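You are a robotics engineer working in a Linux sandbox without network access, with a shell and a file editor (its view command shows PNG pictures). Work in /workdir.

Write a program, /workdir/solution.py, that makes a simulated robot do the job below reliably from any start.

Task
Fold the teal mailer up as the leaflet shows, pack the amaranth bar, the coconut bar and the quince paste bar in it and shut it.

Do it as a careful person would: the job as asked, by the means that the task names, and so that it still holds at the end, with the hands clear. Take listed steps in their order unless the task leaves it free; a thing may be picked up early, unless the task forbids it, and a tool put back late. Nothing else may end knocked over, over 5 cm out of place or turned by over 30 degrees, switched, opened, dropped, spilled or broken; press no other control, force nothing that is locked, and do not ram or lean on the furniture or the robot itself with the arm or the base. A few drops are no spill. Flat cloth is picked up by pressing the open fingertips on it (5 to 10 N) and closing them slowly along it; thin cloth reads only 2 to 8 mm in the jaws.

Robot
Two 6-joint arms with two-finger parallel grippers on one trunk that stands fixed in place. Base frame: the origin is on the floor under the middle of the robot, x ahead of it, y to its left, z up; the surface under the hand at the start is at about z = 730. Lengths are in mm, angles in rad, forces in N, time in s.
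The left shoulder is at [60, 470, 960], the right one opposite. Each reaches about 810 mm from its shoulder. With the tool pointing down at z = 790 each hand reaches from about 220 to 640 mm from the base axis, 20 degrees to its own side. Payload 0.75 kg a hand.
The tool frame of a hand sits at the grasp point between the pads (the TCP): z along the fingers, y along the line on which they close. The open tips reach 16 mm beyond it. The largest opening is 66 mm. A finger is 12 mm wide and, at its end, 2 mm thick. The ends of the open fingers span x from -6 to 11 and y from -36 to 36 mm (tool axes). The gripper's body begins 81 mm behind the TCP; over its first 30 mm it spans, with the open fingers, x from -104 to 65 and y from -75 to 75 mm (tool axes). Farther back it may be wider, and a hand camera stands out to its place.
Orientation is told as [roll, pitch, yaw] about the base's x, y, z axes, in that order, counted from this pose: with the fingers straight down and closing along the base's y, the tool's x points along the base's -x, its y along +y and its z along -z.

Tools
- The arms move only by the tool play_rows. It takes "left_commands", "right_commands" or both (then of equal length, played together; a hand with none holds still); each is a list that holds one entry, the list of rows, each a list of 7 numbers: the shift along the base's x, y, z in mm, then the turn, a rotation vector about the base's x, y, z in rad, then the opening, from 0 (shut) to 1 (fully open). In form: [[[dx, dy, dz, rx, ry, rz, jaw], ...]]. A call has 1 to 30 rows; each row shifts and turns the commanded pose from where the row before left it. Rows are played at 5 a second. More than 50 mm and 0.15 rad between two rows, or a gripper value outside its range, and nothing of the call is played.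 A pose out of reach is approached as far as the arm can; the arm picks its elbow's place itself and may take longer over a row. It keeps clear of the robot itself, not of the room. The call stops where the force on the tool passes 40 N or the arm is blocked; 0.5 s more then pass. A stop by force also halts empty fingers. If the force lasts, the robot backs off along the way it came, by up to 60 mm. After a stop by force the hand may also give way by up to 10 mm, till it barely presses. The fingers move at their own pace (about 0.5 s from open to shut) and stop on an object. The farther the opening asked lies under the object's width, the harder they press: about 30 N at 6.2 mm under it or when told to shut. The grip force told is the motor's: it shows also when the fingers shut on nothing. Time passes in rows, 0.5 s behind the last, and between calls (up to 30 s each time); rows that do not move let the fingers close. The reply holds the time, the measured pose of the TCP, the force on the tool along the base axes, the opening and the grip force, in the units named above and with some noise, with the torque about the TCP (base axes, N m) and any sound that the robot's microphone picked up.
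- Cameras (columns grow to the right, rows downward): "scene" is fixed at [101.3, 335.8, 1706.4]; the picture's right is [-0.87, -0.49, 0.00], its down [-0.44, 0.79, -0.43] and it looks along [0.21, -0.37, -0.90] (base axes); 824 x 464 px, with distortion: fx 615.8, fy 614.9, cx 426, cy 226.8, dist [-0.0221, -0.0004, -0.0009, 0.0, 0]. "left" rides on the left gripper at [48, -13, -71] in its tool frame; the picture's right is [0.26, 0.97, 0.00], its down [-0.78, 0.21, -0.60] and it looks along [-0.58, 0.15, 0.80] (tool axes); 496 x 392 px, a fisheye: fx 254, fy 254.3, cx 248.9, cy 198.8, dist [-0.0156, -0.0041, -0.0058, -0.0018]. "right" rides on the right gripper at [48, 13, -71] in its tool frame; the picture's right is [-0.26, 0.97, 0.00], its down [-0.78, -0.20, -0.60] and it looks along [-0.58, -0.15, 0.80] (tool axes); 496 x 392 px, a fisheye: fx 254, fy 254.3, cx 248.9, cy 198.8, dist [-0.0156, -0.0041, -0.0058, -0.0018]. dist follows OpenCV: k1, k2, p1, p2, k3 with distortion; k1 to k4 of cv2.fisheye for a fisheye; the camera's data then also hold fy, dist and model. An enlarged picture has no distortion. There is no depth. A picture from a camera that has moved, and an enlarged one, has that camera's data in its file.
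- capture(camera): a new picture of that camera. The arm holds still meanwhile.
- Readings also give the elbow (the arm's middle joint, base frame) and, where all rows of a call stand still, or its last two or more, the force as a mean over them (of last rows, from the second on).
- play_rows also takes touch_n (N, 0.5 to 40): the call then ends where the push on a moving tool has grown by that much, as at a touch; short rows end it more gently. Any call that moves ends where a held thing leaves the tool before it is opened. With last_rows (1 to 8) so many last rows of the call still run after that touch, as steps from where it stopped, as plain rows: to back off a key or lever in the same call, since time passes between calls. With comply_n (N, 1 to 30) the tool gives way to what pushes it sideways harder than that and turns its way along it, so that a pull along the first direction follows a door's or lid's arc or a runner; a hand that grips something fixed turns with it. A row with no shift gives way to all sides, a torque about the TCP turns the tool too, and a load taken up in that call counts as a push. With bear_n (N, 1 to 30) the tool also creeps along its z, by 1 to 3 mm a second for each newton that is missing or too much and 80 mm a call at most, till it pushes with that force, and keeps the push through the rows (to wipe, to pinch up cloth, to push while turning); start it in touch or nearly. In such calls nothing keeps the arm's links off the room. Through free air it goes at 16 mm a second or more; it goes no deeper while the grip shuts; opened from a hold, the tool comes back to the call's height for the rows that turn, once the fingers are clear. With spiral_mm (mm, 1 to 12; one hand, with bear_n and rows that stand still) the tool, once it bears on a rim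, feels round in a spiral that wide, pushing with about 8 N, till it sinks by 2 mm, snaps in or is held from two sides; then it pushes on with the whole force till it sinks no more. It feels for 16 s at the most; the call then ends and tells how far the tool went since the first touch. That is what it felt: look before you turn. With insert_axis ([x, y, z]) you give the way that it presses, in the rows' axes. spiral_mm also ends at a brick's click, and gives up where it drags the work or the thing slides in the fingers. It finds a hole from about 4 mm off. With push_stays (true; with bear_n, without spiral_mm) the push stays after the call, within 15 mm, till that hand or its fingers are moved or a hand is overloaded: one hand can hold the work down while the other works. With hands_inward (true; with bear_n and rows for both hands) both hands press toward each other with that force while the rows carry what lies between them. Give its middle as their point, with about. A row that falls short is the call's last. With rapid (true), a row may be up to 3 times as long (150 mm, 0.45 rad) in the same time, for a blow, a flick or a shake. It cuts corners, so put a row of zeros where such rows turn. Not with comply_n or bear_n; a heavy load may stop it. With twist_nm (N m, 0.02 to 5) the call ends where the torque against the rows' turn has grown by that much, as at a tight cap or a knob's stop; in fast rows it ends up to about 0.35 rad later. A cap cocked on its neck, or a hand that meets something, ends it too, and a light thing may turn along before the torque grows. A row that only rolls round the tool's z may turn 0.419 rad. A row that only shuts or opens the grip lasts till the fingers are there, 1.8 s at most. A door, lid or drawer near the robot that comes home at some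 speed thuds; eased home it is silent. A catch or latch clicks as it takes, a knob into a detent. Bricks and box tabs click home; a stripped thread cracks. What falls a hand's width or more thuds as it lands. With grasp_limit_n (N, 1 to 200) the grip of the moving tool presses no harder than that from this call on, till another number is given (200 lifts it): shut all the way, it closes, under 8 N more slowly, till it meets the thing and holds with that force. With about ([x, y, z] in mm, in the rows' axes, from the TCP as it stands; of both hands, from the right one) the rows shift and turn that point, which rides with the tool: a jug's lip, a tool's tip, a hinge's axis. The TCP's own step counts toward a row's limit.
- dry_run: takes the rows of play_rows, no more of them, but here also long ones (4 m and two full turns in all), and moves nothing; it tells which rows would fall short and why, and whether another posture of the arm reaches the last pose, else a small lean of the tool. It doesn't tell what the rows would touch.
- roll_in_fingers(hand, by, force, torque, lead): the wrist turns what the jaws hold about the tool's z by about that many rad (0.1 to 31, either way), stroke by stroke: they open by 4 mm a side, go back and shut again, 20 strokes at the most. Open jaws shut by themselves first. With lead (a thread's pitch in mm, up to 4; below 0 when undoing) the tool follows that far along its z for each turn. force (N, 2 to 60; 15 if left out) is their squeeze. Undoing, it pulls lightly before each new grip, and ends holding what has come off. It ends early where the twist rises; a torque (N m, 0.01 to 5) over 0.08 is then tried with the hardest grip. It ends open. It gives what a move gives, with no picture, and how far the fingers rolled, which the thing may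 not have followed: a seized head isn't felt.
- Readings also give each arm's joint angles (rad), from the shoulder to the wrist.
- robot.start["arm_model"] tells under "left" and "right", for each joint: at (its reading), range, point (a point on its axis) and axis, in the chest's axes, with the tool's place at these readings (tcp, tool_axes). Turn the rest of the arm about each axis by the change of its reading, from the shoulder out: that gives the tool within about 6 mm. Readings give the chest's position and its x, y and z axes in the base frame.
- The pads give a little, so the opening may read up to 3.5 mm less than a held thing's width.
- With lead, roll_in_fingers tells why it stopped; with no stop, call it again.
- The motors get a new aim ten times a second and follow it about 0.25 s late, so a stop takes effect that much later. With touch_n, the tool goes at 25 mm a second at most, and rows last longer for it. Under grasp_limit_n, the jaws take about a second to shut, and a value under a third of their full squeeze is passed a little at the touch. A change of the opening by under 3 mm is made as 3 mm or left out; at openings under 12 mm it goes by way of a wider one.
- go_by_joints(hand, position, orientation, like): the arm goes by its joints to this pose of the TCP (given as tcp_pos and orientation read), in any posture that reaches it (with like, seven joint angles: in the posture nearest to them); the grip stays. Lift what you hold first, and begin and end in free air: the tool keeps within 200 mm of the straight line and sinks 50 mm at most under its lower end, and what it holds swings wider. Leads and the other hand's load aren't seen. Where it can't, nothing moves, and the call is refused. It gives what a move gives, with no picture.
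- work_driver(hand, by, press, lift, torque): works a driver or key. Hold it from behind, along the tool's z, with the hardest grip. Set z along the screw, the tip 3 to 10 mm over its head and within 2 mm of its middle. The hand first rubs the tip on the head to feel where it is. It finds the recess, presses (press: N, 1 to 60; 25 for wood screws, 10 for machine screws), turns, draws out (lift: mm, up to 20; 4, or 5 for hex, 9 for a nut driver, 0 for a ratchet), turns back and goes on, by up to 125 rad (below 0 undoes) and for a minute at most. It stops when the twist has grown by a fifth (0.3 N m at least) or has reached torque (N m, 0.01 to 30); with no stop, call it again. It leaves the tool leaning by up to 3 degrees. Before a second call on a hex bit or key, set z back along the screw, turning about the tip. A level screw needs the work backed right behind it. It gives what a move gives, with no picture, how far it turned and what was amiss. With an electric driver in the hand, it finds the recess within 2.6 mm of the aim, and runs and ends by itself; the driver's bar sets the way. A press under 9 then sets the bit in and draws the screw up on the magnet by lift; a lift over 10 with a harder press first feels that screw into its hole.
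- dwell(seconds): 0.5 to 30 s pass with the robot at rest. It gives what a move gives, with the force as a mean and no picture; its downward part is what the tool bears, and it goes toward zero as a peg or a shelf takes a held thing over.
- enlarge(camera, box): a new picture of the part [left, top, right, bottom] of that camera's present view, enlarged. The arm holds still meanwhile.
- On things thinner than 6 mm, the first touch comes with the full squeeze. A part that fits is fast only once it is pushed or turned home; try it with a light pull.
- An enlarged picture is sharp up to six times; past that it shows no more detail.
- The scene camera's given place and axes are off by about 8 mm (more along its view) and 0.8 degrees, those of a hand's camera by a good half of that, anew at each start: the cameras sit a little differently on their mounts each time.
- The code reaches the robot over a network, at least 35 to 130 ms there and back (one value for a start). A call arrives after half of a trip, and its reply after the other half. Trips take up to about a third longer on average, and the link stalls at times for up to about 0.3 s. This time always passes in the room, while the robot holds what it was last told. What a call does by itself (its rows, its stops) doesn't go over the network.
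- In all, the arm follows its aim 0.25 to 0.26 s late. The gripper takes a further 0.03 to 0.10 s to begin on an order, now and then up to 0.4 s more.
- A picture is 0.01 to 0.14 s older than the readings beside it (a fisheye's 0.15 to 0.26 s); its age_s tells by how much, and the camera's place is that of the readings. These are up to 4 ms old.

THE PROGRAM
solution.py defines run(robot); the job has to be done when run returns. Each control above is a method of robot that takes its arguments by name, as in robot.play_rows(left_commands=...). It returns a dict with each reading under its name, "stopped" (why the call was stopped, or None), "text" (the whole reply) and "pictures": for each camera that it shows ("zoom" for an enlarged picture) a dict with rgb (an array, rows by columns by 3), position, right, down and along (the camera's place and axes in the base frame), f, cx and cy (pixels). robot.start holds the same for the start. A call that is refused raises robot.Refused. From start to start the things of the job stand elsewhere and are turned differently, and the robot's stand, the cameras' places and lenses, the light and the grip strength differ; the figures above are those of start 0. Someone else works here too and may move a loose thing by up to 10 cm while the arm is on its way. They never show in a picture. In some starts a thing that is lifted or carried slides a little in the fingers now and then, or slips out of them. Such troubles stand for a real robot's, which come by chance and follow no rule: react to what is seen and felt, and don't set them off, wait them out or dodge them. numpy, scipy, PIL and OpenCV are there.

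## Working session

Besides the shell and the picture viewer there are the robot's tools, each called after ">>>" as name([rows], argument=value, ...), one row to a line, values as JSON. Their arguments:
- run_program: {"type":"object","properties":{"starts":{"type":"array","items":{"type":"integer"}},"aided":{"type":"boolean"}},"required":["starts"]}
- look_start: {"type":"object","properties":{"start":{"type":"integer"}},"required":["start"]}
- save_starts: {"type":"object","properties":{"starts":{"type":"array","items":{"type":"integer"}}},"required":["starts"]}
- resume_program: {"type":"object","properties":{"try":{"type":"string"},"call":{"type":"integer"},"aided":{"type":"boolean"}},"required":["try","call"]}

Start 0 reads:
clock: 0.0
left_tcp_pos: [448.5, 351.1, 978.7]
left_orientation: [0.002, 0.012, -0.002]
left_ft_force: [-0.8, 0.1, -0.7]
left_wrist_torque: [-0.02, -0.01, -0.02]
left_width: 66.0
left_gripper_force: 0.1
left_joint angles: [0.297, 0.192, 0.0, 1.595, 0.002, 1.367, 0.293]
left_elbow: [170.9, 436.0, 1243.1]
right_tcp_pos: [349.7, -54.4, 979.2]
right_orientation: [-0.011, 0.007, 0.0]
right_ft_force: [1.2, -0.1, 0.2]
right_wrist_torque: [0.01, 0.0, 0.02]
right_width: 66.0
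right_gripper_force: 0.2
right_joint angles: [0.962, 0.559, 0.0, 1.026, 0.0, 1.571, 0.96]
right_elbow: [180.1, -298.0, 1183.0]
chest position: [0.1, 0.1, 960.0]
chest axes: [[1.0, -0.0002, 0.0], [0.0002, 1.0, 0.0], [0.0, 0.0, 1.0]]
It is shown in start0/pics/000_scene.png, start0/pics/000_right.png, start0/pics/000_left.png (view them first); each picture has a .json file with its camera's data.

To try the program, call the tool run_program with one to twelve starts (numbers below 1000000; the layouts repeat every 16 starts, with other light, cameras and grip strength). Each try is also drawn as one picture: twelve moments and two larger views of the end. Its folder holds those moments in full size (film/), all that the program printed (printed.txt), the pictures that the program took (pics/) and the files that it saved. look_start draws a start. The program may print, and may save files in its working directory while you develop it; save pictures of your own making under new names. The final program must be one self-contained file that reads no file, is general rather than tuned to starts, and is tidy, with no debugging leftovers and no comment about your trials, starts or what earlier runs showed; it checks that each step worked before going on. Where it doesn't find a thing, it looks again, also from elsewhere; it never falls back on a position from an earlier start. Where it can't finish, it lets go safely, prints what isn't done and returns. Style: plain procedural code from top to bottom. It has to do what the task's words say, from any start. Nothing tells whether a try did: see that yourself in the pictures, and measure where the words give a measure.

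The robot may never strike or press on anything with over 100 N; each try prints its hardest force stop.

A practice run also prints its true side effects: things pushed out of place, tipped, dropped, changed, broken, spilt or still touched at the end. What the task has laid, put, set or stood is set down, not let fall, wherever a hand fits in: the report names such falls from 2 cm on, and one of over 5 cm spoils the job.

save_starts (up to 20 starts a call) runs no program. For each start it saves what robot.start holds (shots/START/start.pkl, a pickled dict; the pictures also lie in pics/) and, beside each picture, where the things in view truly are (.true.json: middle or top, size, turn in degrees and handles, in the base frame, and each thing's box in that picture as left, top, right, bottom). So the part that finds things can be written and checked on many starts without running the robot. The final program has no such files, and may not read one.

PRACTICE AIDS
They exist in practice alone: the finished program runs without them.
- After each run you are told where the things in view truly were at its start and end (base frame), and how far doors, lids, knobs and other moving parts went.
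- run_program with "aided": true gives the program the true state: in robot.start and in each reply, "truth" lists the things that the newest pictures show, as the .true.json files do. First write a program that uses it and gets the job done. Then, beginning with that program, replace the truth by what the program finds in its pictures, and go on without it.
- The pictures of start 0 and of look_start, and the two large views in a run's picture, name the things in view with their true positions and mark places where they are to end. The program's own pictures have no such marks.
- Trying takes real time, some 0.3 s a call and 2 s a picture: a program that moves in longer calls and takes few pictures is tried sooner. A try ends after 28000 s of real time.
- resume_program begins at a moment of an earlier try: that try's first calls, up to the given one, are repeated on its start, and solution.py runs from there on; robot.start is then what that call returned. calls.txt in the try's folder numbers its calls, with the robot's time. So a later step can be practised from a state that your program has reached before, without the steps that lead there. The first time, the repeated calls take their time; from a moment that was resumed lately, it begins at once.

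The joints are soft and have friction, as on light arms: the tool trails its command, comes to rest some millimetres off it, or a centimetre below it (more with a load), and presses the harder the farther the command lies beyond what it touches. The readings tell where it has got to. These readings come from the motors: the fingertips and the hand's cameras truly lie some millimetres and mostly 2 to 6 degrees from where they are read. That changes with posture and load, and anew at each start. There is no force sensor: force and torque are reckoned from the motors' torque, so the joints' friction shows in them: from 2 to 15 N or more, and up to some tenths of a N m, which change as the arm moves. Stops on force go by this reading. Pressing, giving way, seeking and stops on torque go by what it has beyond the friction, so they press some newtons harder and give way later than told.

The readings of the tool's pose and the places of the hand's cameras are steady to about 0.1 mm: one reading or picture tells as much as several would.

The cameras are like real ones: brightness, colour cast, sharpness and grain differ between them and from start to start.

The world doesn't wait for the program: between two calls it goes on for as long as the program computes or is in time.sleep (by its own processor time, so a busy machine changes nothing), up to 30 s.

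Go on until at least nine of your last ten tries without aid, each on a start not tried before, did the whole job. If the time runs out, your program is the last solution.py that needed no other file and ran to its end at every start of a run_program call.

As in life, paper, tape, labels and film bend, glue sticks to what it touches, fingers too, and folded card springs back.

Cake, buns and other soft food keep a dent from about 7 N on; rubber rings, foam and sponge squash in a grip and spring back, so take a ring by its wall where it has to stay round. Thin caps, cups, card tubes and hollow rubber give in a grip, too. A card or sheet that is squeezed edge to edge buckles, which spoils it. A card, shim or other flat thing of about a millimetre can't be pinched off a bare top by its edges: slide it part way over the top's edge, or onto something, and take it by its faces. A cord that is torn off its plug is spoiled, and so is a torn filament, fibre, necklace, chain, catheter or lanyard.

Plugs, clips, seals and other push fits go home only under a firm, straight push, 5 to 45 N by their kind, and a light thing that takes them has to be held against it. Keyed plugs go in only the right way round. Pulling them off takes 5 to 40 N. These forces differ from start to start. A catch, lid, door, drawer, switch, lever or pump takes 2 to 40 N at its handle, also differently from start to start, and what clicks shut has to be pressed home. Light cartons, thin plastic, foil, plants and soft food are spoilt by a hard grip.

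```bash
cd /workdir; ls -laR . | head -50; cat start0/pics/*.json; nproc; free -g; python3 -V
```

```text
.:
total 16
drwxr-xr-x  4 agent agent 4096 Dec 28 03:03 .
drwxr-xr-x 22 root  root  4096 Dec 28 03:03 ..
drwxr-xr-x  2 agent agent 4096 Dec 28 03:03 pics
drwxr-xr-x  3 agent agent 4096 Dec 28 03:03 start0

./pics:
total 8
drwxr-xr-x 2 agent agent 4096 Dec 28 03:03 .
drwxr-xr-x 4 agent agent 4096 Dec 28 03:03 ..

./start0:
total 12
drwxr-xr-x 3 agent agent 4096 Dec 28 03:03 .
drwxr-xr-x 4 agent agent 4096 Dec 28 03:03 ..
drwxr-xr-x 2 agent agent 4096 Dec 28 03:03 pics

./start0/pics:
total 1272
drwxr-xr-x 2 agent agent   4096 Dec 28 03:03 .
drwxr-xr-x 3 agent agent   4096 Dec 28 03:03 ..
-rw-r--r-- 1 agent agent    271 Jan  1  1970 000_left.json
-rw-r--r-- 1 agent agent 298399 Jan  1  1970 000_left.png
-rw-r--r-- 1 agent agent    275 Jan  1  1970 000_right.json
-rw-r--r-- 1 agent agent 332140 Jan  1  1970 000_right.png
-rw-r--r-- 1 agent agent    274 Jan  1  1970 000_scene.json
-rw-r--r-- 1 agent agent 645429 Jan  1  1970 000_scene.png
{"position": [401.5, 338.6, 1050.0], "right": [-0.2549, 0.967, 0.0057], "down": [0.783, 0.203, 0.5879], "along": [0.5673, 0.1542, -0.8089], "f": 254.0, "cx": 248.9, "cy": 198.8, "fy": 254.3, "dist": [-0.0156, -0.0041, -0.0058, -0.0018], "model": "fisheye", "age_s": 0.19}{"position": [303.1, -40.4, 1050.1], "right": [0.2547, 0.9669, -0.012], "down": [0.7804, -0.1982, 0.593], "along": [0.5711, -0.1604, -0.8051], "f": 254.0, "cx": 248.9, "cy": 198.8, "fy": 254.3, "dist": [-0.0156, -0.0041, -0.0058, -0.0018], "model": "fisheye", "age_s": 0.241}{"position": [101.3, 335.8, 1706.4], "right": [-0.8727, -0.4883, 0.0], "down": [-0.4412, 0.7884, -0.4287], "along": [0.2093, -0.3741, -0.9035], "f": 615.8, "cx": 426.0, "cy": 226.8, "fy": 614.9, "dist":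 [-0.0221, -0.0004, -0.0009, 0.0, 0], "model": "radial", "age_s": 0.034}2
               total        used        free      shared  buff/cache   available
Mem:               3           0           3           0           0           3
Swap:              0           0           0
Python 3.13.15
```

View /workdir/start0/pics/000_scene.png

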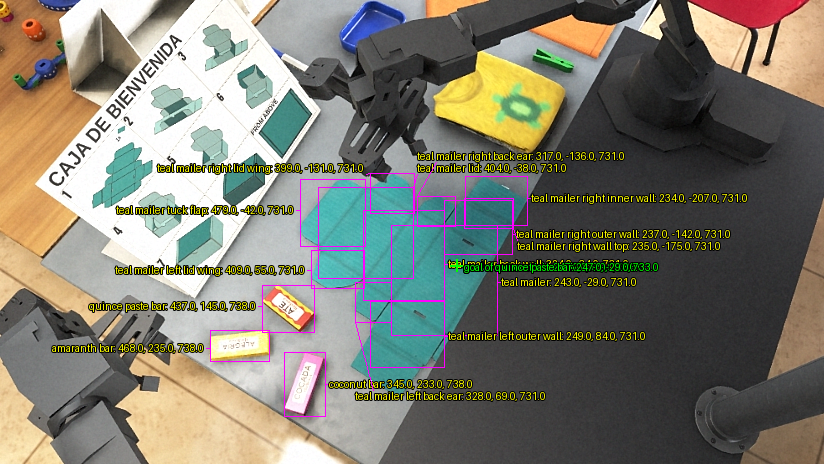

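View /workdir/start0/pics/000_right.png

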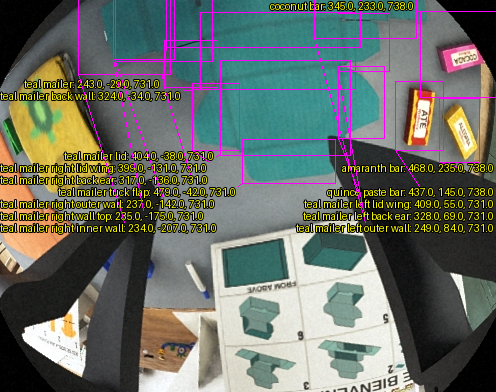

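View /workdir/start0/pics/000_left.png

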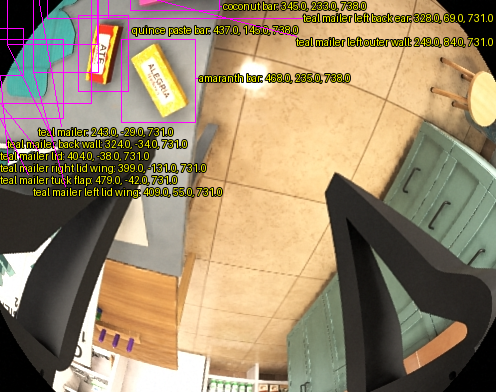

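>>> save_starts(starts=[0,1,2,3,4,5,6,7,8,9,10,11,12,13,14,15])

```text
shots/0: start.pkl, pics/000_scene.true.json, pics/000_right.true.json, pics/000_left.true.json
shots/1: start.pkl, pics/000_scene.true.json, pics/000_right.true.json, pics/000_left.true.json
shots/2: start.pkl, pics/000_scene.true.json, pics/000_right.true.json, pics/000_left.true.json
shots/3: start.pkl, pics/000_scene.true.json, pics/000_right.true.json, pics/000_left.true.json
shots/4: start.pkl, pics/000_scene.true.json, pics/000_right.true.json, pics/000_left.true.json
shots/5: start.pkl, pics/000_scene.true.json, pics/000_right.true.json, pics/000_left.true.json
shots/6: start.pkl, pics/000_scene.true.json, pics/000_right.true.json, pics/000_left.true.json
shots/7: start.pkl, pics/000_scene.true.json, pics/000_right.true.json, pics/000_left.true.json
shots/8: start.pkl, pics/000_scene.true.json, pics/000_right.true.json, pics/000_left.true.json
shots/9: start.pkl, pics/000_scene.true.json, pics/000_right.true.json, pics/000_left.true.json
shots/10: start.pkl, pics/000_scene.true.json, pics/000_right.true.json, pics/000_left.true.json
shots/11: start.pkl, pics/000_scene.true.json, pics/000_right.true.json, pics/000_left.true.json
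shots/12: start.pkl, pics/000_scene.true.json, pics/000_right.true.json, pics/000_left.true.json
shots/13: start.pkl, pics/000_scene.true.json, pics/000_right.true.json, pics/000_left.true.json
shots/14: start.pkl, pics/000_scene.true.json, pics/000_right.true.json, pics/000_left.true.json
shots/15: start.pkl, pics/000_scene.true.json, pics/000_right.true.json, pics/000_left.true.json
```

```bash
cd /workdir; ls -R shots | head -40; cat shots/0/pics/*scene.true.json; pip list 2>/dev/null
```

```text
shots:
0
1
10
11
12
13
14
15
2
3
4
5
6
7
8
9

shots/0:
pics
start.pkl

shots/0/pics:
000_left.json
000_left.png
000_left.true.json
000_right.json
000_right.png
000_right.true.json
000_scene.json
000_scene.png
000_scene.true.json

shots/1:
pics
start.pkl

shots/1/pics:
000_left.json
000_left.png
{"time_s": 0.0, "things": [{"name": "teal mailer", "centre": [243.0, -29.0, 731.0], "size": [166.0, 103.0, 3.0], "yaw": -93.0, "tilt": 0, "foot_top_z": [730.0, 733.0], "box": [391, 225, 497, 335]}, {"name": "amaranth bar", "centre": [468.0, 235.0, 738.0], "size": [90.0, 36.0, 16.0], "yaw": 36.0, "tilt": 0, "foot_top_z": [730.0, 746.0], "box": [210, 330, 269, 361]}, {"name": "teal mailer inside", "top": [247.0, -29.0, 733.0], "size": [122.0, 76.0], "yaw": -93.0}, {"name": "coconut bar", "centre": [345.0, 233.0, 738.0], "size": [90.0, 32.0, 16.0], "yaw": -76.0, "tilt": 0, "foot_top_z": [730.0, 746.0], "box": [284, 352, 325, 416]}, {"name": "quince paste bar", "centre": [437.0, 145.0, 738.0], "size": [80.0, 36.0, 16.0], "yaw": -8.0, "tilt": 0, "foot_top_z": [730.0, 746.0], "box": [262, 285, 314, 332]}, {"name": "teal mailer back wall", "centre": [324.0, -34.0, 731.0], "moves": "turns", "axis": [-0.05, -1.0, 0.0], "pivot": [295.0, -32.0, 731.0], "now": -0.0, "shut_open": [90.0, 0.0], "box":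 [363, 210, 444, 300]}, {"name": "teal mailer lid", "centre": [404.0, -38.0, 731.0], "moves": "turns", "axis": [-0.05, -1.0, 0.0], "pivot": [354.0, -35.0, 731.0], "now": -0.0, "shut_open": [90.0, 0.0], "box": [318, 187, 413, 278]}, {"name": "teal mailer right lid wing", "centre": [399.0, -131.0, 731.0], "handles": [[408.0, -152.0, 731.0]], "moves": "turns", "axis": [-1.0, 0.05, 0.0], "pivot": [398.0, -110.0, 731.0], "now": 0.0, "shut_open": [90.0, 0.0], "box": [370, 173, 414, 213]}, {"name": "teal mailer right back ear", "centre": [317.0, -136.0, 731.0], "handles": [[313.0, -152.0, 731.0]], "moves": "turns", "axis": [-1.0, 0.05, 0.0], "pivot": [321.0, -113.0, 731.0], "now": 0.0, "shut_open": [90.0, 0.0], "box": [417, 196, 455, 226]}, {"name": "teal mailer tuck flap", "centre": [479.0, -42.0, 731.0], "handles": [[497.0, -43.0, 731.0]], "moves": "turns", "axis": [-0.05, -1.0, 0.0], "pivot": [453.0, -41.0, 731.0], "now": -0.0, "shut_open": [90.0, 0.0], "box": [300, 179, 365, 246]}, {"name": "teal mailer left lid wing", "centre": [409.0, 55.0, 731.0], "handles": [[420.0, 75.0, 731.0]], "moves": "turns", "axis": [1.0, -0.05, 0.0], "pivot": [406.0, 34.0, 731.0], "now": 0.0, "shut_open": [90.0, 0.0], "box": [311, 250, 364, 288]}, {"name": "teal mailer left back ear", "centre": [328.0, 69.0, 731.0], "handles": [[325.0, 86.0, 731.0]], "moves": "turns", "axis": [1.0, -0.05, 0.0], "pivot": [329.0, 46.0, 731.0], "now": 0.0, "shut_open": [90.0, 0.0], "box": [355, 282, 391, 322]}, {"name": "teal mailer right outer wall", "centre": [237.0, -142.0, 731.0], "moves": "turns", "axis": [-1.0, 0.05, 0.0], "pivot": [239.0, -112.0, 731.0], "now": -0.0, "shut_open": [90.0, 0.0], "box": [444, 200, 512, 254]}, {"name": "teal mailer right wall top", "centre": [235.0, -175.0, 731.0], "moves": "turns",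 "axis": [-1.0, 0.05, 0.0], "pivot": [236.0, -171.0, 731.0], "now": -0.0, "shut_open": [90.0, 0.0], "box": [464, 198, 513, 228]}, {"name": "teal mailer left outer wall", "centre": [249.0, 84.0, 731.0], "moves": "turns", "axis": [1.0, -0.05, 0.0], "pivot": [248.0, 54.0, 731.0], "now": -0.0, "shut_open": [90.0, 0.0], "box": [370, 301, 444, 367]}, {"name": "teal mailer right inner wall", "centre": [234.0, -207.0, 731.0], "handles": [[233.0, -228.0, 731.0]], "moves": "turns", "axis": [-1.0, 0.05, 0.0], "pivot": [235.0, -178.0, 731.0], "now": -0.0, "shut_open": [90.0, 0.0], "box": [465, 176, 527, 225]}]}
```

```bash
cd /workdir; python3 -c "
from PIL import Image
for k in range(4):
    W=Image.new('RGB',(824*2,464*2))
    for i in range(4):
        W.paste(Image.open(f'shots/{k*4+i}/pics/000_scene.png'),((i%2)*824,(i//2)*464))
    W.save(f'/tmp/m{k}.png')
"
```

```text
(no output)
```

View /tmp/m0.png

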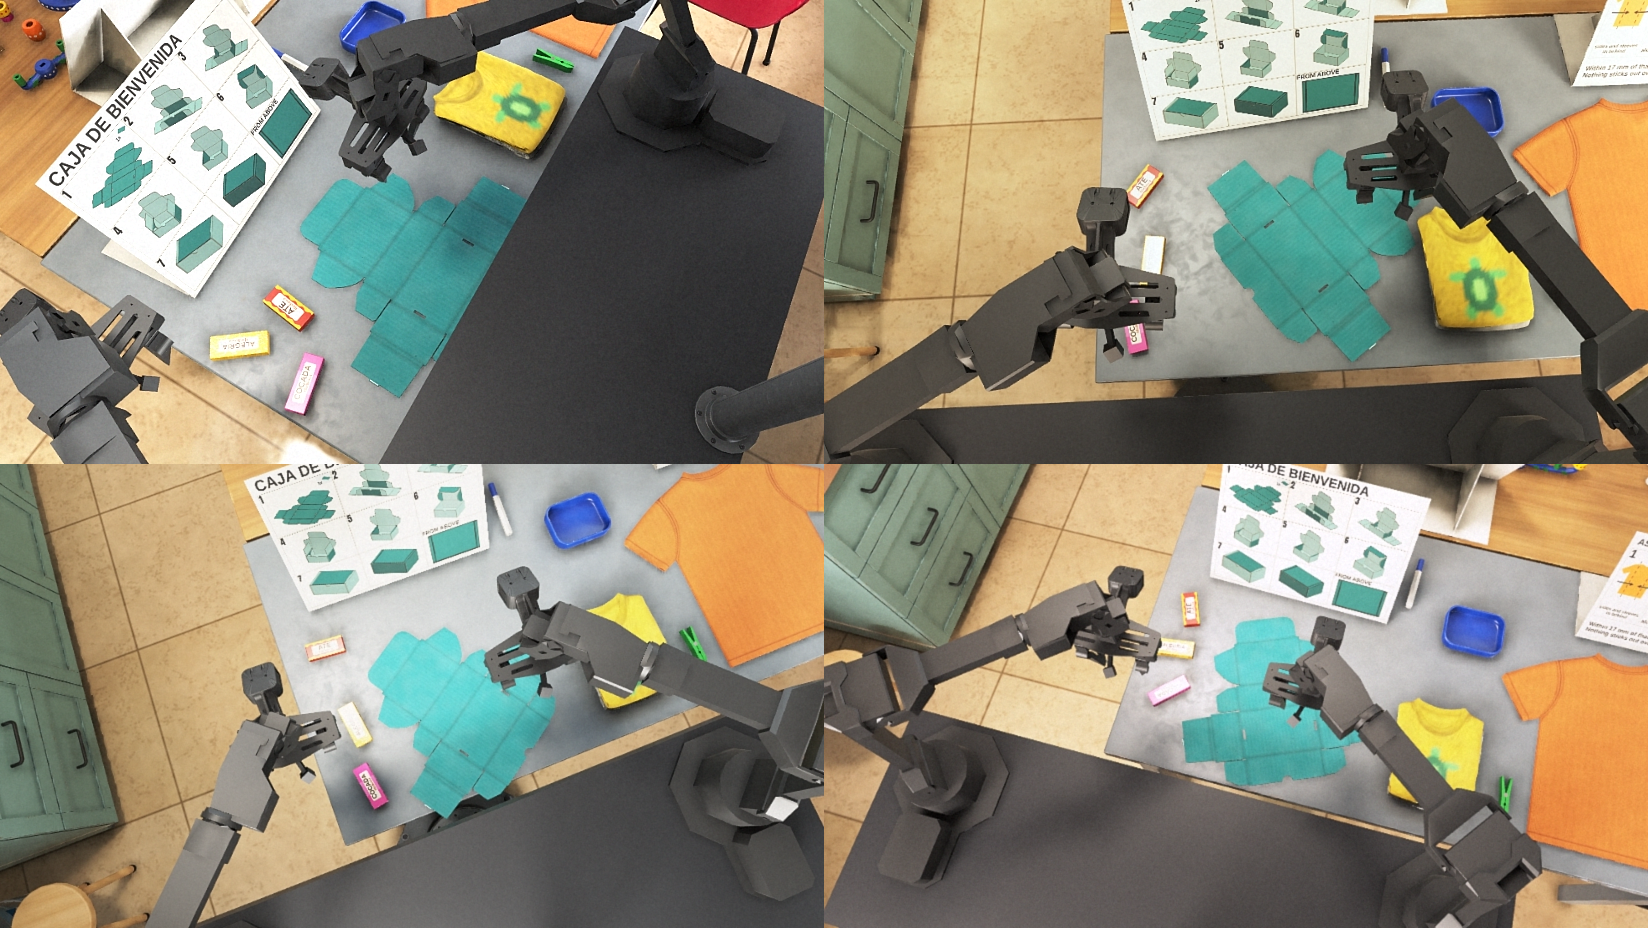

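View /tmp/m2.png

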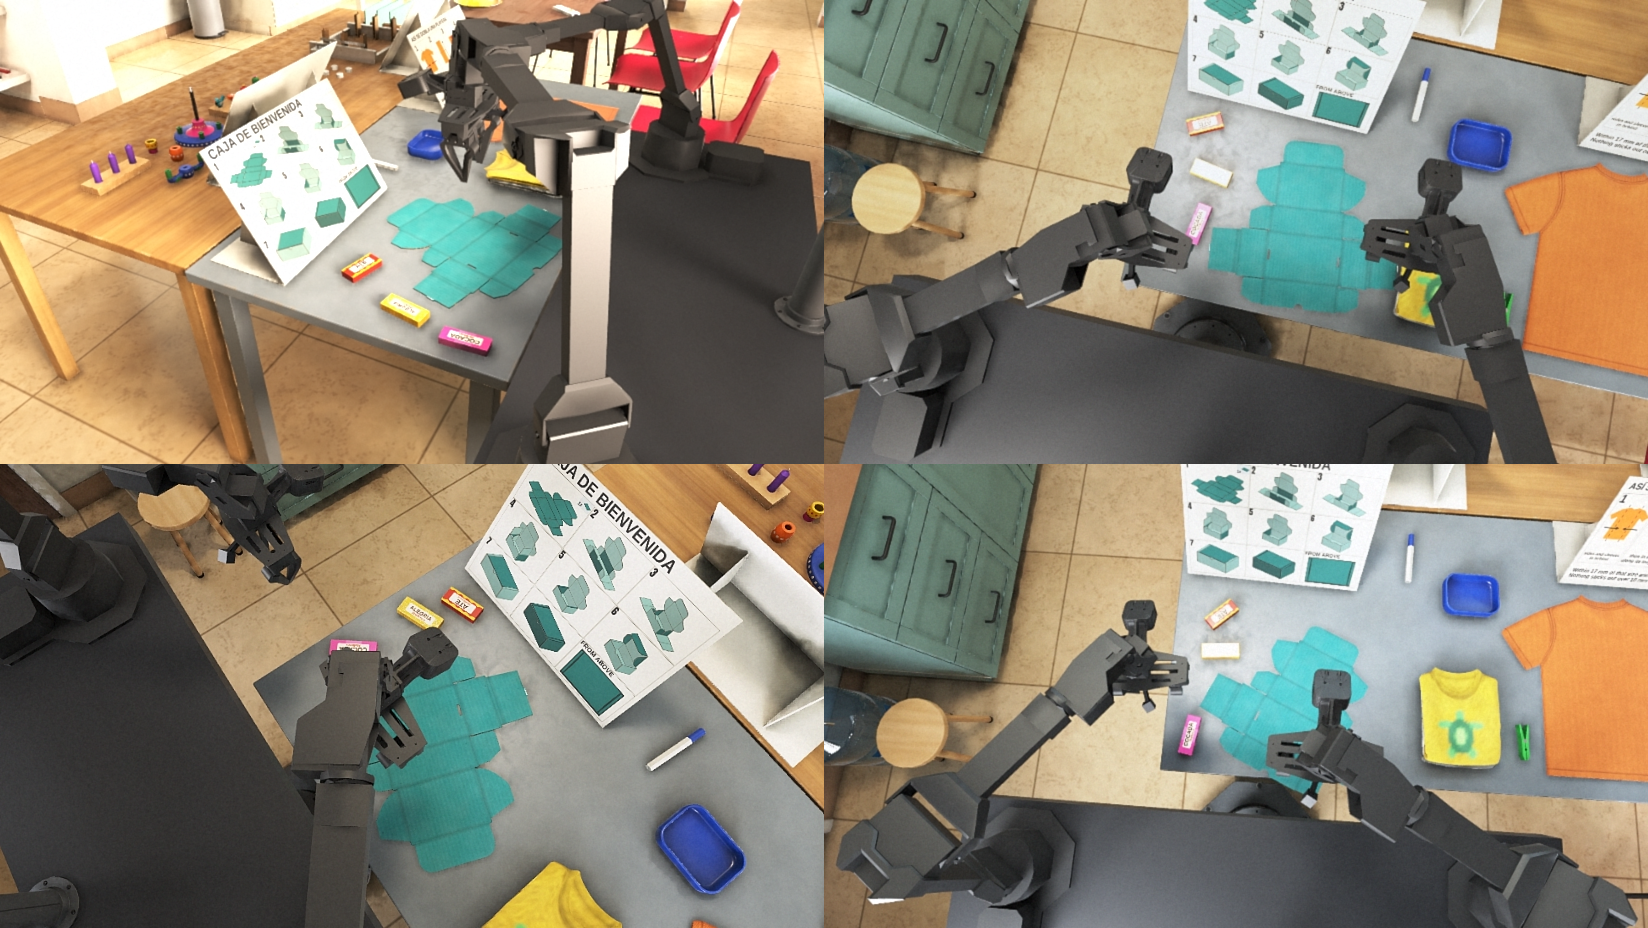

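```bash
cd /workdir; cat > solution.py <<'E'
import numpy as np, pickle
def run(robot):
    print([m for m in dir(robot) if not m.startswith('_')])
    r=robot.play_rows(right_commands=[[[0,-30,10,0,0,0,1]]*8], left_commands=[[[0,10,10,0,0,0,1]]*8])
    print(r['text']); print(r.keys()); print(r['pictures'].keys())
    r=robot.capture(camera='scene')
    print(r['text'])
    for b in ([380,10,620,160],[385,30,465,110],[450,30,530,110],[520,30,600,110],[385,80,465,160],[450,85,530,165],[520,85,600,165],[330,140,580,340]):
        r=robot.enlarge(camera='scene',box=b)
        print(r['text']); print({k:(v if k!='rgb' else v.shape) for k,v in r['pictures']['zoom'].items()})
    print(r.get('truth'))
E
```

```text
(no output)
```

>>> run_program(starts=[3], aided=true)

```text
start 3: the program ran to its end; ended at 3 s after 10 calls; force stops 0; side effects: none; picture: runs/002_start3/film.png
truly, at the start (base frame, mm): teal mailer middle [349.0, -111.0, 731.0], turned -68.0 degrees; amaranth bar middle [469.0, 162.0, 738.0], turned -83.0 degrees; teal mailer inside top [352.0, -110.0, 733.0], turned -68.0 degrees; coconut bar middle [371.0, 143.0, 738.0], turned 134.0 degrees; quince paste bar middle [570.0, 154.0, 738.0], turned 21.0 degrees; teal mailer front wall middle [274.0, -142.0, 731.0], turned to 0.0 degrees (shut 90.0, open 0.0); teal mailer right front ear middle [314.0, -236.0, 731.0], turned to -0.0 degrees (shut 90.0, open 0.0); teal mailer right outer wall middle [391.0, -216.0, 731.0], turned to -0.0 degrees (shut 90.0, open 0.0); teal mailer back wall middle [424.0, -80.0, 731.0], turned to -0.0 degrees (shut 90.0, open 0.0); teal mailer right wall top middle [404.0, -246.0, 731.0], turned to -0.0 degrees (shut 90.0, open 0.0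); teal mailer left front ear middle [236.0, -46.0, 731.0], turned to -0.0 degrees (shut 90.0, open 0.0); teal mailer left outer wall middle [306.0, -6.0, 731.0], turned to -0.0 degrees (shut 90.0, open 0.0); teal mailer right back ear middle [461.0, -176.0, 731.0], turned to 0.0 degrees (shut 90.0, open 0.0); teal mailer right inner wall middle [416.0, -276.0, 731.0], turned to -0.0 degrees (shut 90.0, open 0.0); teal mailer left inner wall middle [281.0, 54.0, 731.0], turned to -0.0 degrees (shut 90.0, open 0.0); teal mailer left wall top middle [293.0, 24.0, 731.0], turned to -0.0 degrees (shut 90.0, open 0.0)
truly, at the end (base frame, mm): teal mailer middle [349.0, -111.0, 731.0], turned -68.0 degrees; amaranth bar middle [469.0, 162.0, 738.0], turned -83.0 degrees; teal mailer inside top [352.0, -110.0, 733.0], turned -68.0 degrees; coconut bar middle [371.0, 143.0, 738.0], turned 134.0 degrees; quince paste bar middle [570.0, 154.0, 738.0], turned 21.0 degrees; folded t-shirt middle [383.0, -435.0, 761.0], turned -89.0 degrees; folded t-shirt middle [375.0, -443.0, 740.0], turned -91.0 degrees; teal mailer right inner wall middle [416.0, -276.0, 731.0], turned to -0.0 degrees (shut 90.0, open 0.0); teal mailer right front ear middle [314.0, -236.0, 731.0], turned to -0.0 degrees (shut 90.0, open 0.0); teal mailer right wall top middle [404.0, -246.0, 731.0], turned to -0.0 degrees (shut 90.0, open 0.0); teal mailer right outer wall middle [391.0, -216.0, 731.0], turned to -0.0 degrees (shut 90.0, open 0.0); green peg middle [326.0, -593.0, 738.0], turned 2.0 degrees; teal mailer left inner wall middle [281.0, 54.0, 731.0], turned to -0.0 degrees (shut 90.0, open 0.0); teal mailer left wall top middle [293.0, 24.0, 731.0], turned to -0.0 degrees (shut 90.0, open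 0.0); teal mailer front wall middle [274.0, -142.0, 731.0], turned to 0.0 degrees (shut 90.0, open 0.0); teal mailer right back ear middle [461.0, -176.0, 731.0], turned to 0.0 degrees (shut 90.0, open 0.0)
truly, parts that move: teal mailer front wall turns from 90 (shut) to 0 (open) degrees: 0 at the start, 0 to 0 on the way, 0 at the end; teal mailer right front ear turns from 90 (shut) to 0 (open) degrees: -0 at the start, -0 to -0 on the way, -0 at the end; teal mailer right outer wall turns from 90 (shut) to 0 (open) degrees: -0 at the start, -0 to -0 on the way, -0 at the end; teal mailer back wall turns from 90 (shut) to 0 (open) degrees: -0 at the start, -0 to -0 on the way, -0 at the end; teal mailer right wall top turns from 90 (shut) to 0 (open) degrees: -0 at the start, -0 to -0 on the way, -0 at the end; teal mailer left front ear turns from 90 (shut) to 0 (open) degrees: -0 at the start, -0 to -0 on the way, -0 at the end; teal mailer left outer wall turns from 90 (shut) to 0 (open) degrees: -0 at the start, -0 to -0 on the way, -0 at the end; teal mailer right back ear turns from 90 (shut) to 0 (open) degrees: 0 at the start, 0 to 0 on the way, 0 at the end
.0]}, {'name': 'teal mailer inside', 'top': [352.0, -110.0, 733.0], 'size': [122.0, 76.0], 'yaw': -68.0}, {'name': 'coconut bar', 'centre': [371.0, 143.0, 738.0], 'size': [90.0, 32.0, 16.0], 'yaw': 134.0, 'tilt': 0, 'foot_top_z': [730.0, 746.0]}, {'name': 'quince paste bar', 'centre': [570.0, 154.0, 738.0], 'size': [80.0, 36.0, 16.0], 'yaw': 21.0, 'tilt': 0, 'foot_top_z': [730.0, 746.0]}, {'name': 'folded t-shirt', 'centre': [383.0, -435.0, 761.0], 'size': [189.0, 229.0, 21.0], 'yaw': -89.0, 'tilt': 0, 'foot_top_z': [748.0, 773.0]}, {'name': 'folded t-shirt', 'centre': [375.0, -443.0, 740.0], 'size':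 [189.0, 229.0, 21.0], 'yaw': -91.0, 'tilt': 0, 'foot_top_z': [728.0, 752.0]}, {'name': 'teal mailer right inner wall', 'centre': [416.0, -276.0, 731.0], 'handles': [[424.0, -295.0, 731.0]], 'moves': 'turns', 'axis': [-0.93, -0.38, 0.0], 'pivot': [405.0, -249.0, 731.0], 'now': -0.0, 'shut_open': [90.0, 0.0]}, {'name': 'teal mailer right front ear', 'centre': [314.0, -236.0, 731.0], 'handles': [[324.0, -250.0, 731.0]], 'moves': 'turns', 'axis': [-0.93, -0.38, 0.0], 'pivot': [303.0, -216.0, 731.0], 'now': -0.0, 'shut_open': [90.0, 0.0]}, {'name': 'teal mailer right wall top', 'centre': [404.0, -246.0, 731.0], 'moves': 'turns', 'axis': [-0.93, -0.38, 0.0], 'pivot': [402.0, -243.0, 731.0], 'now': -0.0, 'shut_open': [90.0, 0.0]}, {'name': 'teal mailer right outer wall', 'centre': [391.0, -216.0, 731.0], 'moves': 'turns', 'axis': [-0.93, -0.38, 0.0], 'pivot': [380.0, -188.0, 731.0], 'now': -0.0, 'shut_open': [90.0, 0.0]}, {'name': 'green peg', 'centre': [326.0, -593.0, 738.0], 'size': [82.0, 22.0, 16.0], 'yaw': 2.0, 'tilt': 0, 'foot_top_z': [730.0, 746.0]}, {'name': 'teal mailer left inner wall', 'centre': [281.0, 54.0, 731.0], 'handles': [[273.0, 73.0, 731.0]], 'moves': 'turns', 'axis': [0.93, 0.38, 0.0], 'pivot': [292.0, 27.0, 731.0], 'now': -0.0, 'shut_open': [90.0, 0.0]}, {'name': 'teal mailer left wall top', 'centre': [293.0, 24.0, 731.0], 'moves': 'turns', 'axis': [0.93, 0.38, 0.0], 'pivot': [295.0, 21.0, 731.0], 'now': -0.0, 'shut_open': [90.0, 0.0]}, {'name': 'teal mailer front wall', 'centre': [274.0, -142.0, 731.0], 'moves': 'turns', 'axis': [-0.38, 0.93, 0.0], 'pivot': [301.0, -131.0, 731.0], 'now': 0.0, 'shut_open': [90.0, 0.0]}, {'name': 'teal mailer right back ear', 'centre': [461.0, -176.0, 731.0], 'handles': [[464.0, -193.0, 731.0]], 'moves': 'turns', 'axis': [-0.93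, -0.38, 0.0], 'pivot': [454.0, -154.0, 731.0], 'now': 0.0, 'shut_open': [90.0, 0.0]}]
```

```bash
cd /workdir; ls -R runs/002_start3; cat runs/002_start3/calls.txt; head -c 3000 runs/002_start3/printed.txt
```

```text
runs/002_start3:
calls.txt
film
film.png
pics
printed.txt
solution.py

runs/002_start3/film:
00_0s.png
01_0s.png
02_0s.png
03_2s.png
04_2s.png
05_2s.png
06_2s.png
07_2s.png
08_2s.png
09_3s.png
10_3s.png
11_3s.png

runs/002_start3/pics:
000_left.json
000_left.png
000_right.json
000_right.png
000_scene.json
000_scene.png
002_scene.json
002_scene.png
003_zoom.json
003_zoom.png
004_zoom.json
004_zoom.png
005_zoom.json
005_zoom.png
006_zoom.json
006_zoom.png
007_zoom.json
007_zoom.png
008_zoom.json
008_zoom.png
009_zoom.json
009_zoom.png
010_zoom.json
010_zoom.png
1 2.3 s play_rows
2 2.4 s capture
3 2.5 s enlarge
4 2.6 s enlarge
5 2.7 s enlarge
6 2.8 s enlarge
7 2.9 s enlarge
8 3.0 s enlarge
9 3.1 s enlarge
10 3.2 s enlarge
['Refused', 'start']
clock: 2.3
left_tcp_pos: [314.7, 242.6, 1113.3]
left_orientation: [0.023, 0.026, 0.0]
left_ft_force: [-0.3, -0.4, -3.4]
left_wrist_torque: [-0.02, -0.13, 0.02]
left_width: 65.9
left_gripper_force: 0.0
left_joint angles: [0.728, -0.023, 0.0, 1.421, 0.002, 1.778, 0.726]
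left_elbow: [99.2, 435.0, 1261.0]
right_tcp_pos: [323.3, -389.2, 1096.8]
right_orientation: [-0.004, 0.017, 0.002]
right_ft_force: [3.3, 1.4, 1.1]
right_wrist_torque: [0.01, -0.12, -0.05]
right_width: 65.9
right_gripper_force: 0.0
right_joint angles: [0.297, -0.26, 0.0, 1.726, 0.002, 1.693, 0.295]
right_elbow: [41.0, -476.0, 1264.9]
left joints allow a turn about the tool's z of: [3.665, -2.269]
right joints allow a turn about the tool's z of: [2.618, -3.316]
chest position: [-0.0, 0.1, 960.0]
chest axes: [[1.0, 0.0, 0.0], [0.0, 1.0, 0.0], [0.0, 0.0, 1.0]]
dict_keys(['stopped', 'text', 'clock', 'left_tcp_pos', 'left_orientation', 'left_ft_force', 'left_wrist_torque', 'left_width', 'left_gripper_force', 'left_joint angles', 'left_elbow', 'right_tcp_pos', 'right_orientation', 'right_ft_force', 'right_wrist_torque', 'right_width', 'right_gripper_force', 'right_joint angles', 'right_elbow', "left joints allow a turn about the tool's z of", "right joints allow a turn about the tool's z of", 'chest position', 'chest axes', 'truth', 'pictures'])
dict_keys([])
taken
3.04 times; it has an f, cx and cy of its own
{'position': array([   2.5, -130.8, 1997.1]), 'right': array([ 0.269 , -0.9631,  0.    ]), 'down': array([-0.9078, -0.2536, -0.334 ]), 'along': array([ 0.3216,  0.0898, -0.9426]), 'f': 1875.1, 'cx': 185.5, 'cy': 663.5, 'age_s': 0.106, 'rgb': (460, 824, 3)}
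5.72 times; it has an f, cx and cy of its own
{'position': array([   2.5, -130.8, 1997.1]), 'right': array([ 0.269 , -0.9631,  0.    ]), 'down': array([-0.9078, -0.2536, -0.334 ]), 'along': array([ 0.3216,  0.0898, -0.9426]), 'f': 3520.9, 'cx': 417.6, 'cy': 1128.7, 'age_s': 0.093, 'rgb': (460, 824, 3)}
5.71 times; it has an f, cx and cy of its own
{'position': array([   2.5, -130.8, 1997.1]), 'right': array([ 0.269 , -0.9631,  0.    ]), 'down': array([-0.9078, -0.2536, -0.334 ]), 'along': array([ 0.3216,  0.0898, -0.9426]), 'f': 3517.3, 'cx': 45.6, 'cy': 1128.0, 'age_s': 0.103, 'rgb': (460, 824, 3)}
5.71 times; it has an f, cx and cy of its own
{'position': array([   2.5, -130.8, 1997.1]), 'right': array([ 0.269 , -0.9631,  0.    ]), 'down': array([-0.9078, -0.2536, -0.334 ]), 'along': array([ 0.3216,  0.0898, -0.9426]), 'f': 3513.6, 'cx': -354.9, 'cy': 1127.9, 'age_s': 0.094, 'rgb': (460, 824, 3)}
5.74 times; it has an f, cx and cy of its own
{'position': array([   2.5, -130.8, 1997.1]), 'right': array([ 0.269 , -0.9631,  0.    ]), 'down': array([-0.9078, -0.2536, -0.334 ]), 'along': array([ 0.3216,  0.0898, -0.9426]), 'f': 3532.0, 'cx': 417.6, 'cy': 843.5, 'age_s': 0.104, 'rgb': (460, 824, 3)}
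5.73 times; it has an f, cx and cy of its own
{'position': array([   2.5, -130.8, 1997.1]), 'right': array([ 0.269 , 
```

View /workdir/runs/002_start3/film.png

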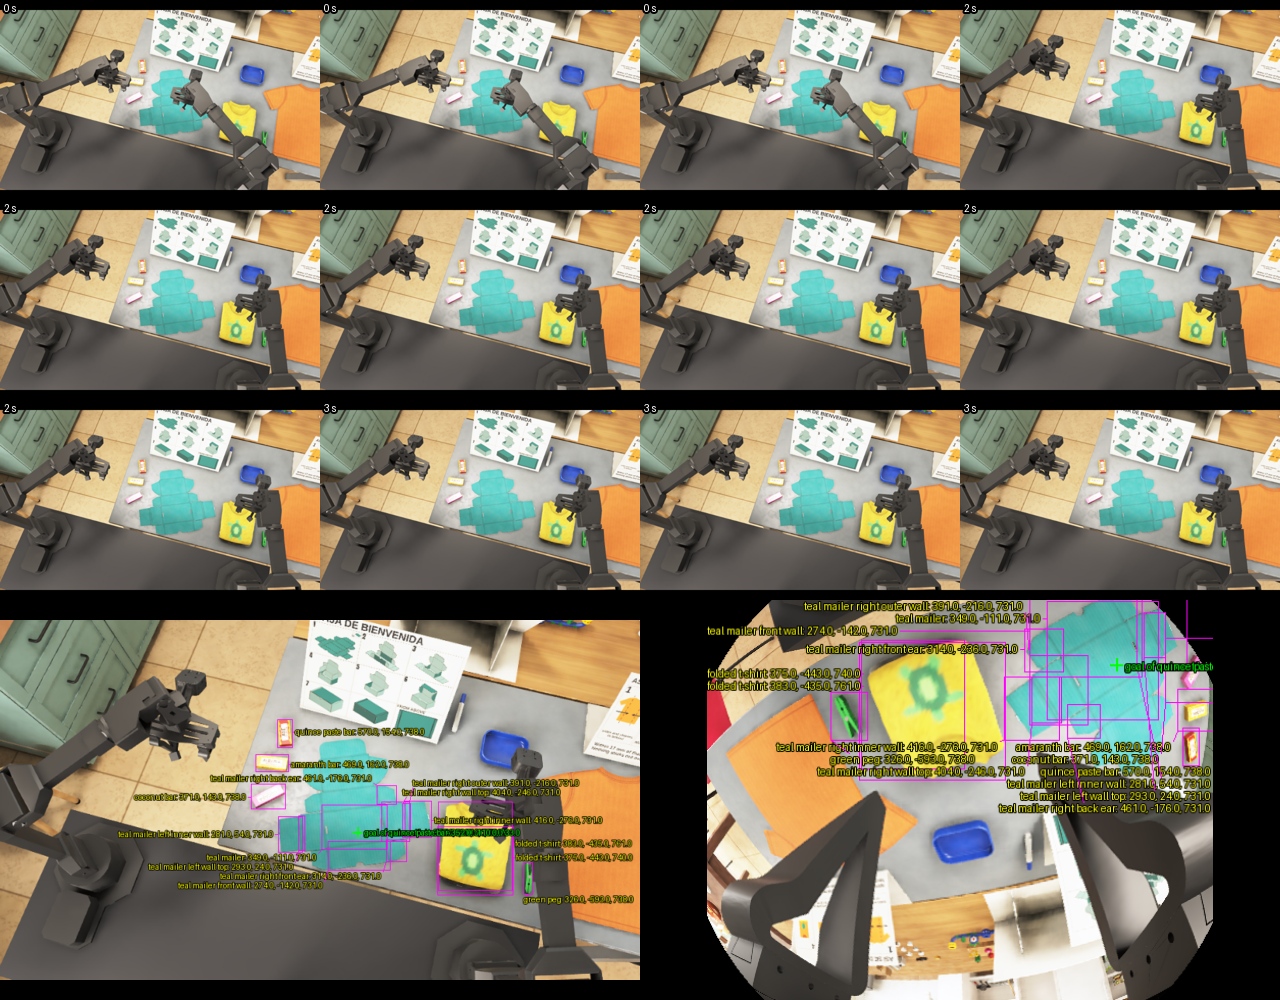

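```bash
cd /workdir; python3 -c "
from PIL import Image
W=Image.new('RGB',(824*2,460*3))
for i,k in enumerate(range(4,10)):
    W.paste(Image.open(f'runs/002_start3/pics/{k:03d}_zoom.png'),((i%2)*824,(i//2)*460))
W.save(f'/tmp/a.png')
"
```

```text
(no output)
```

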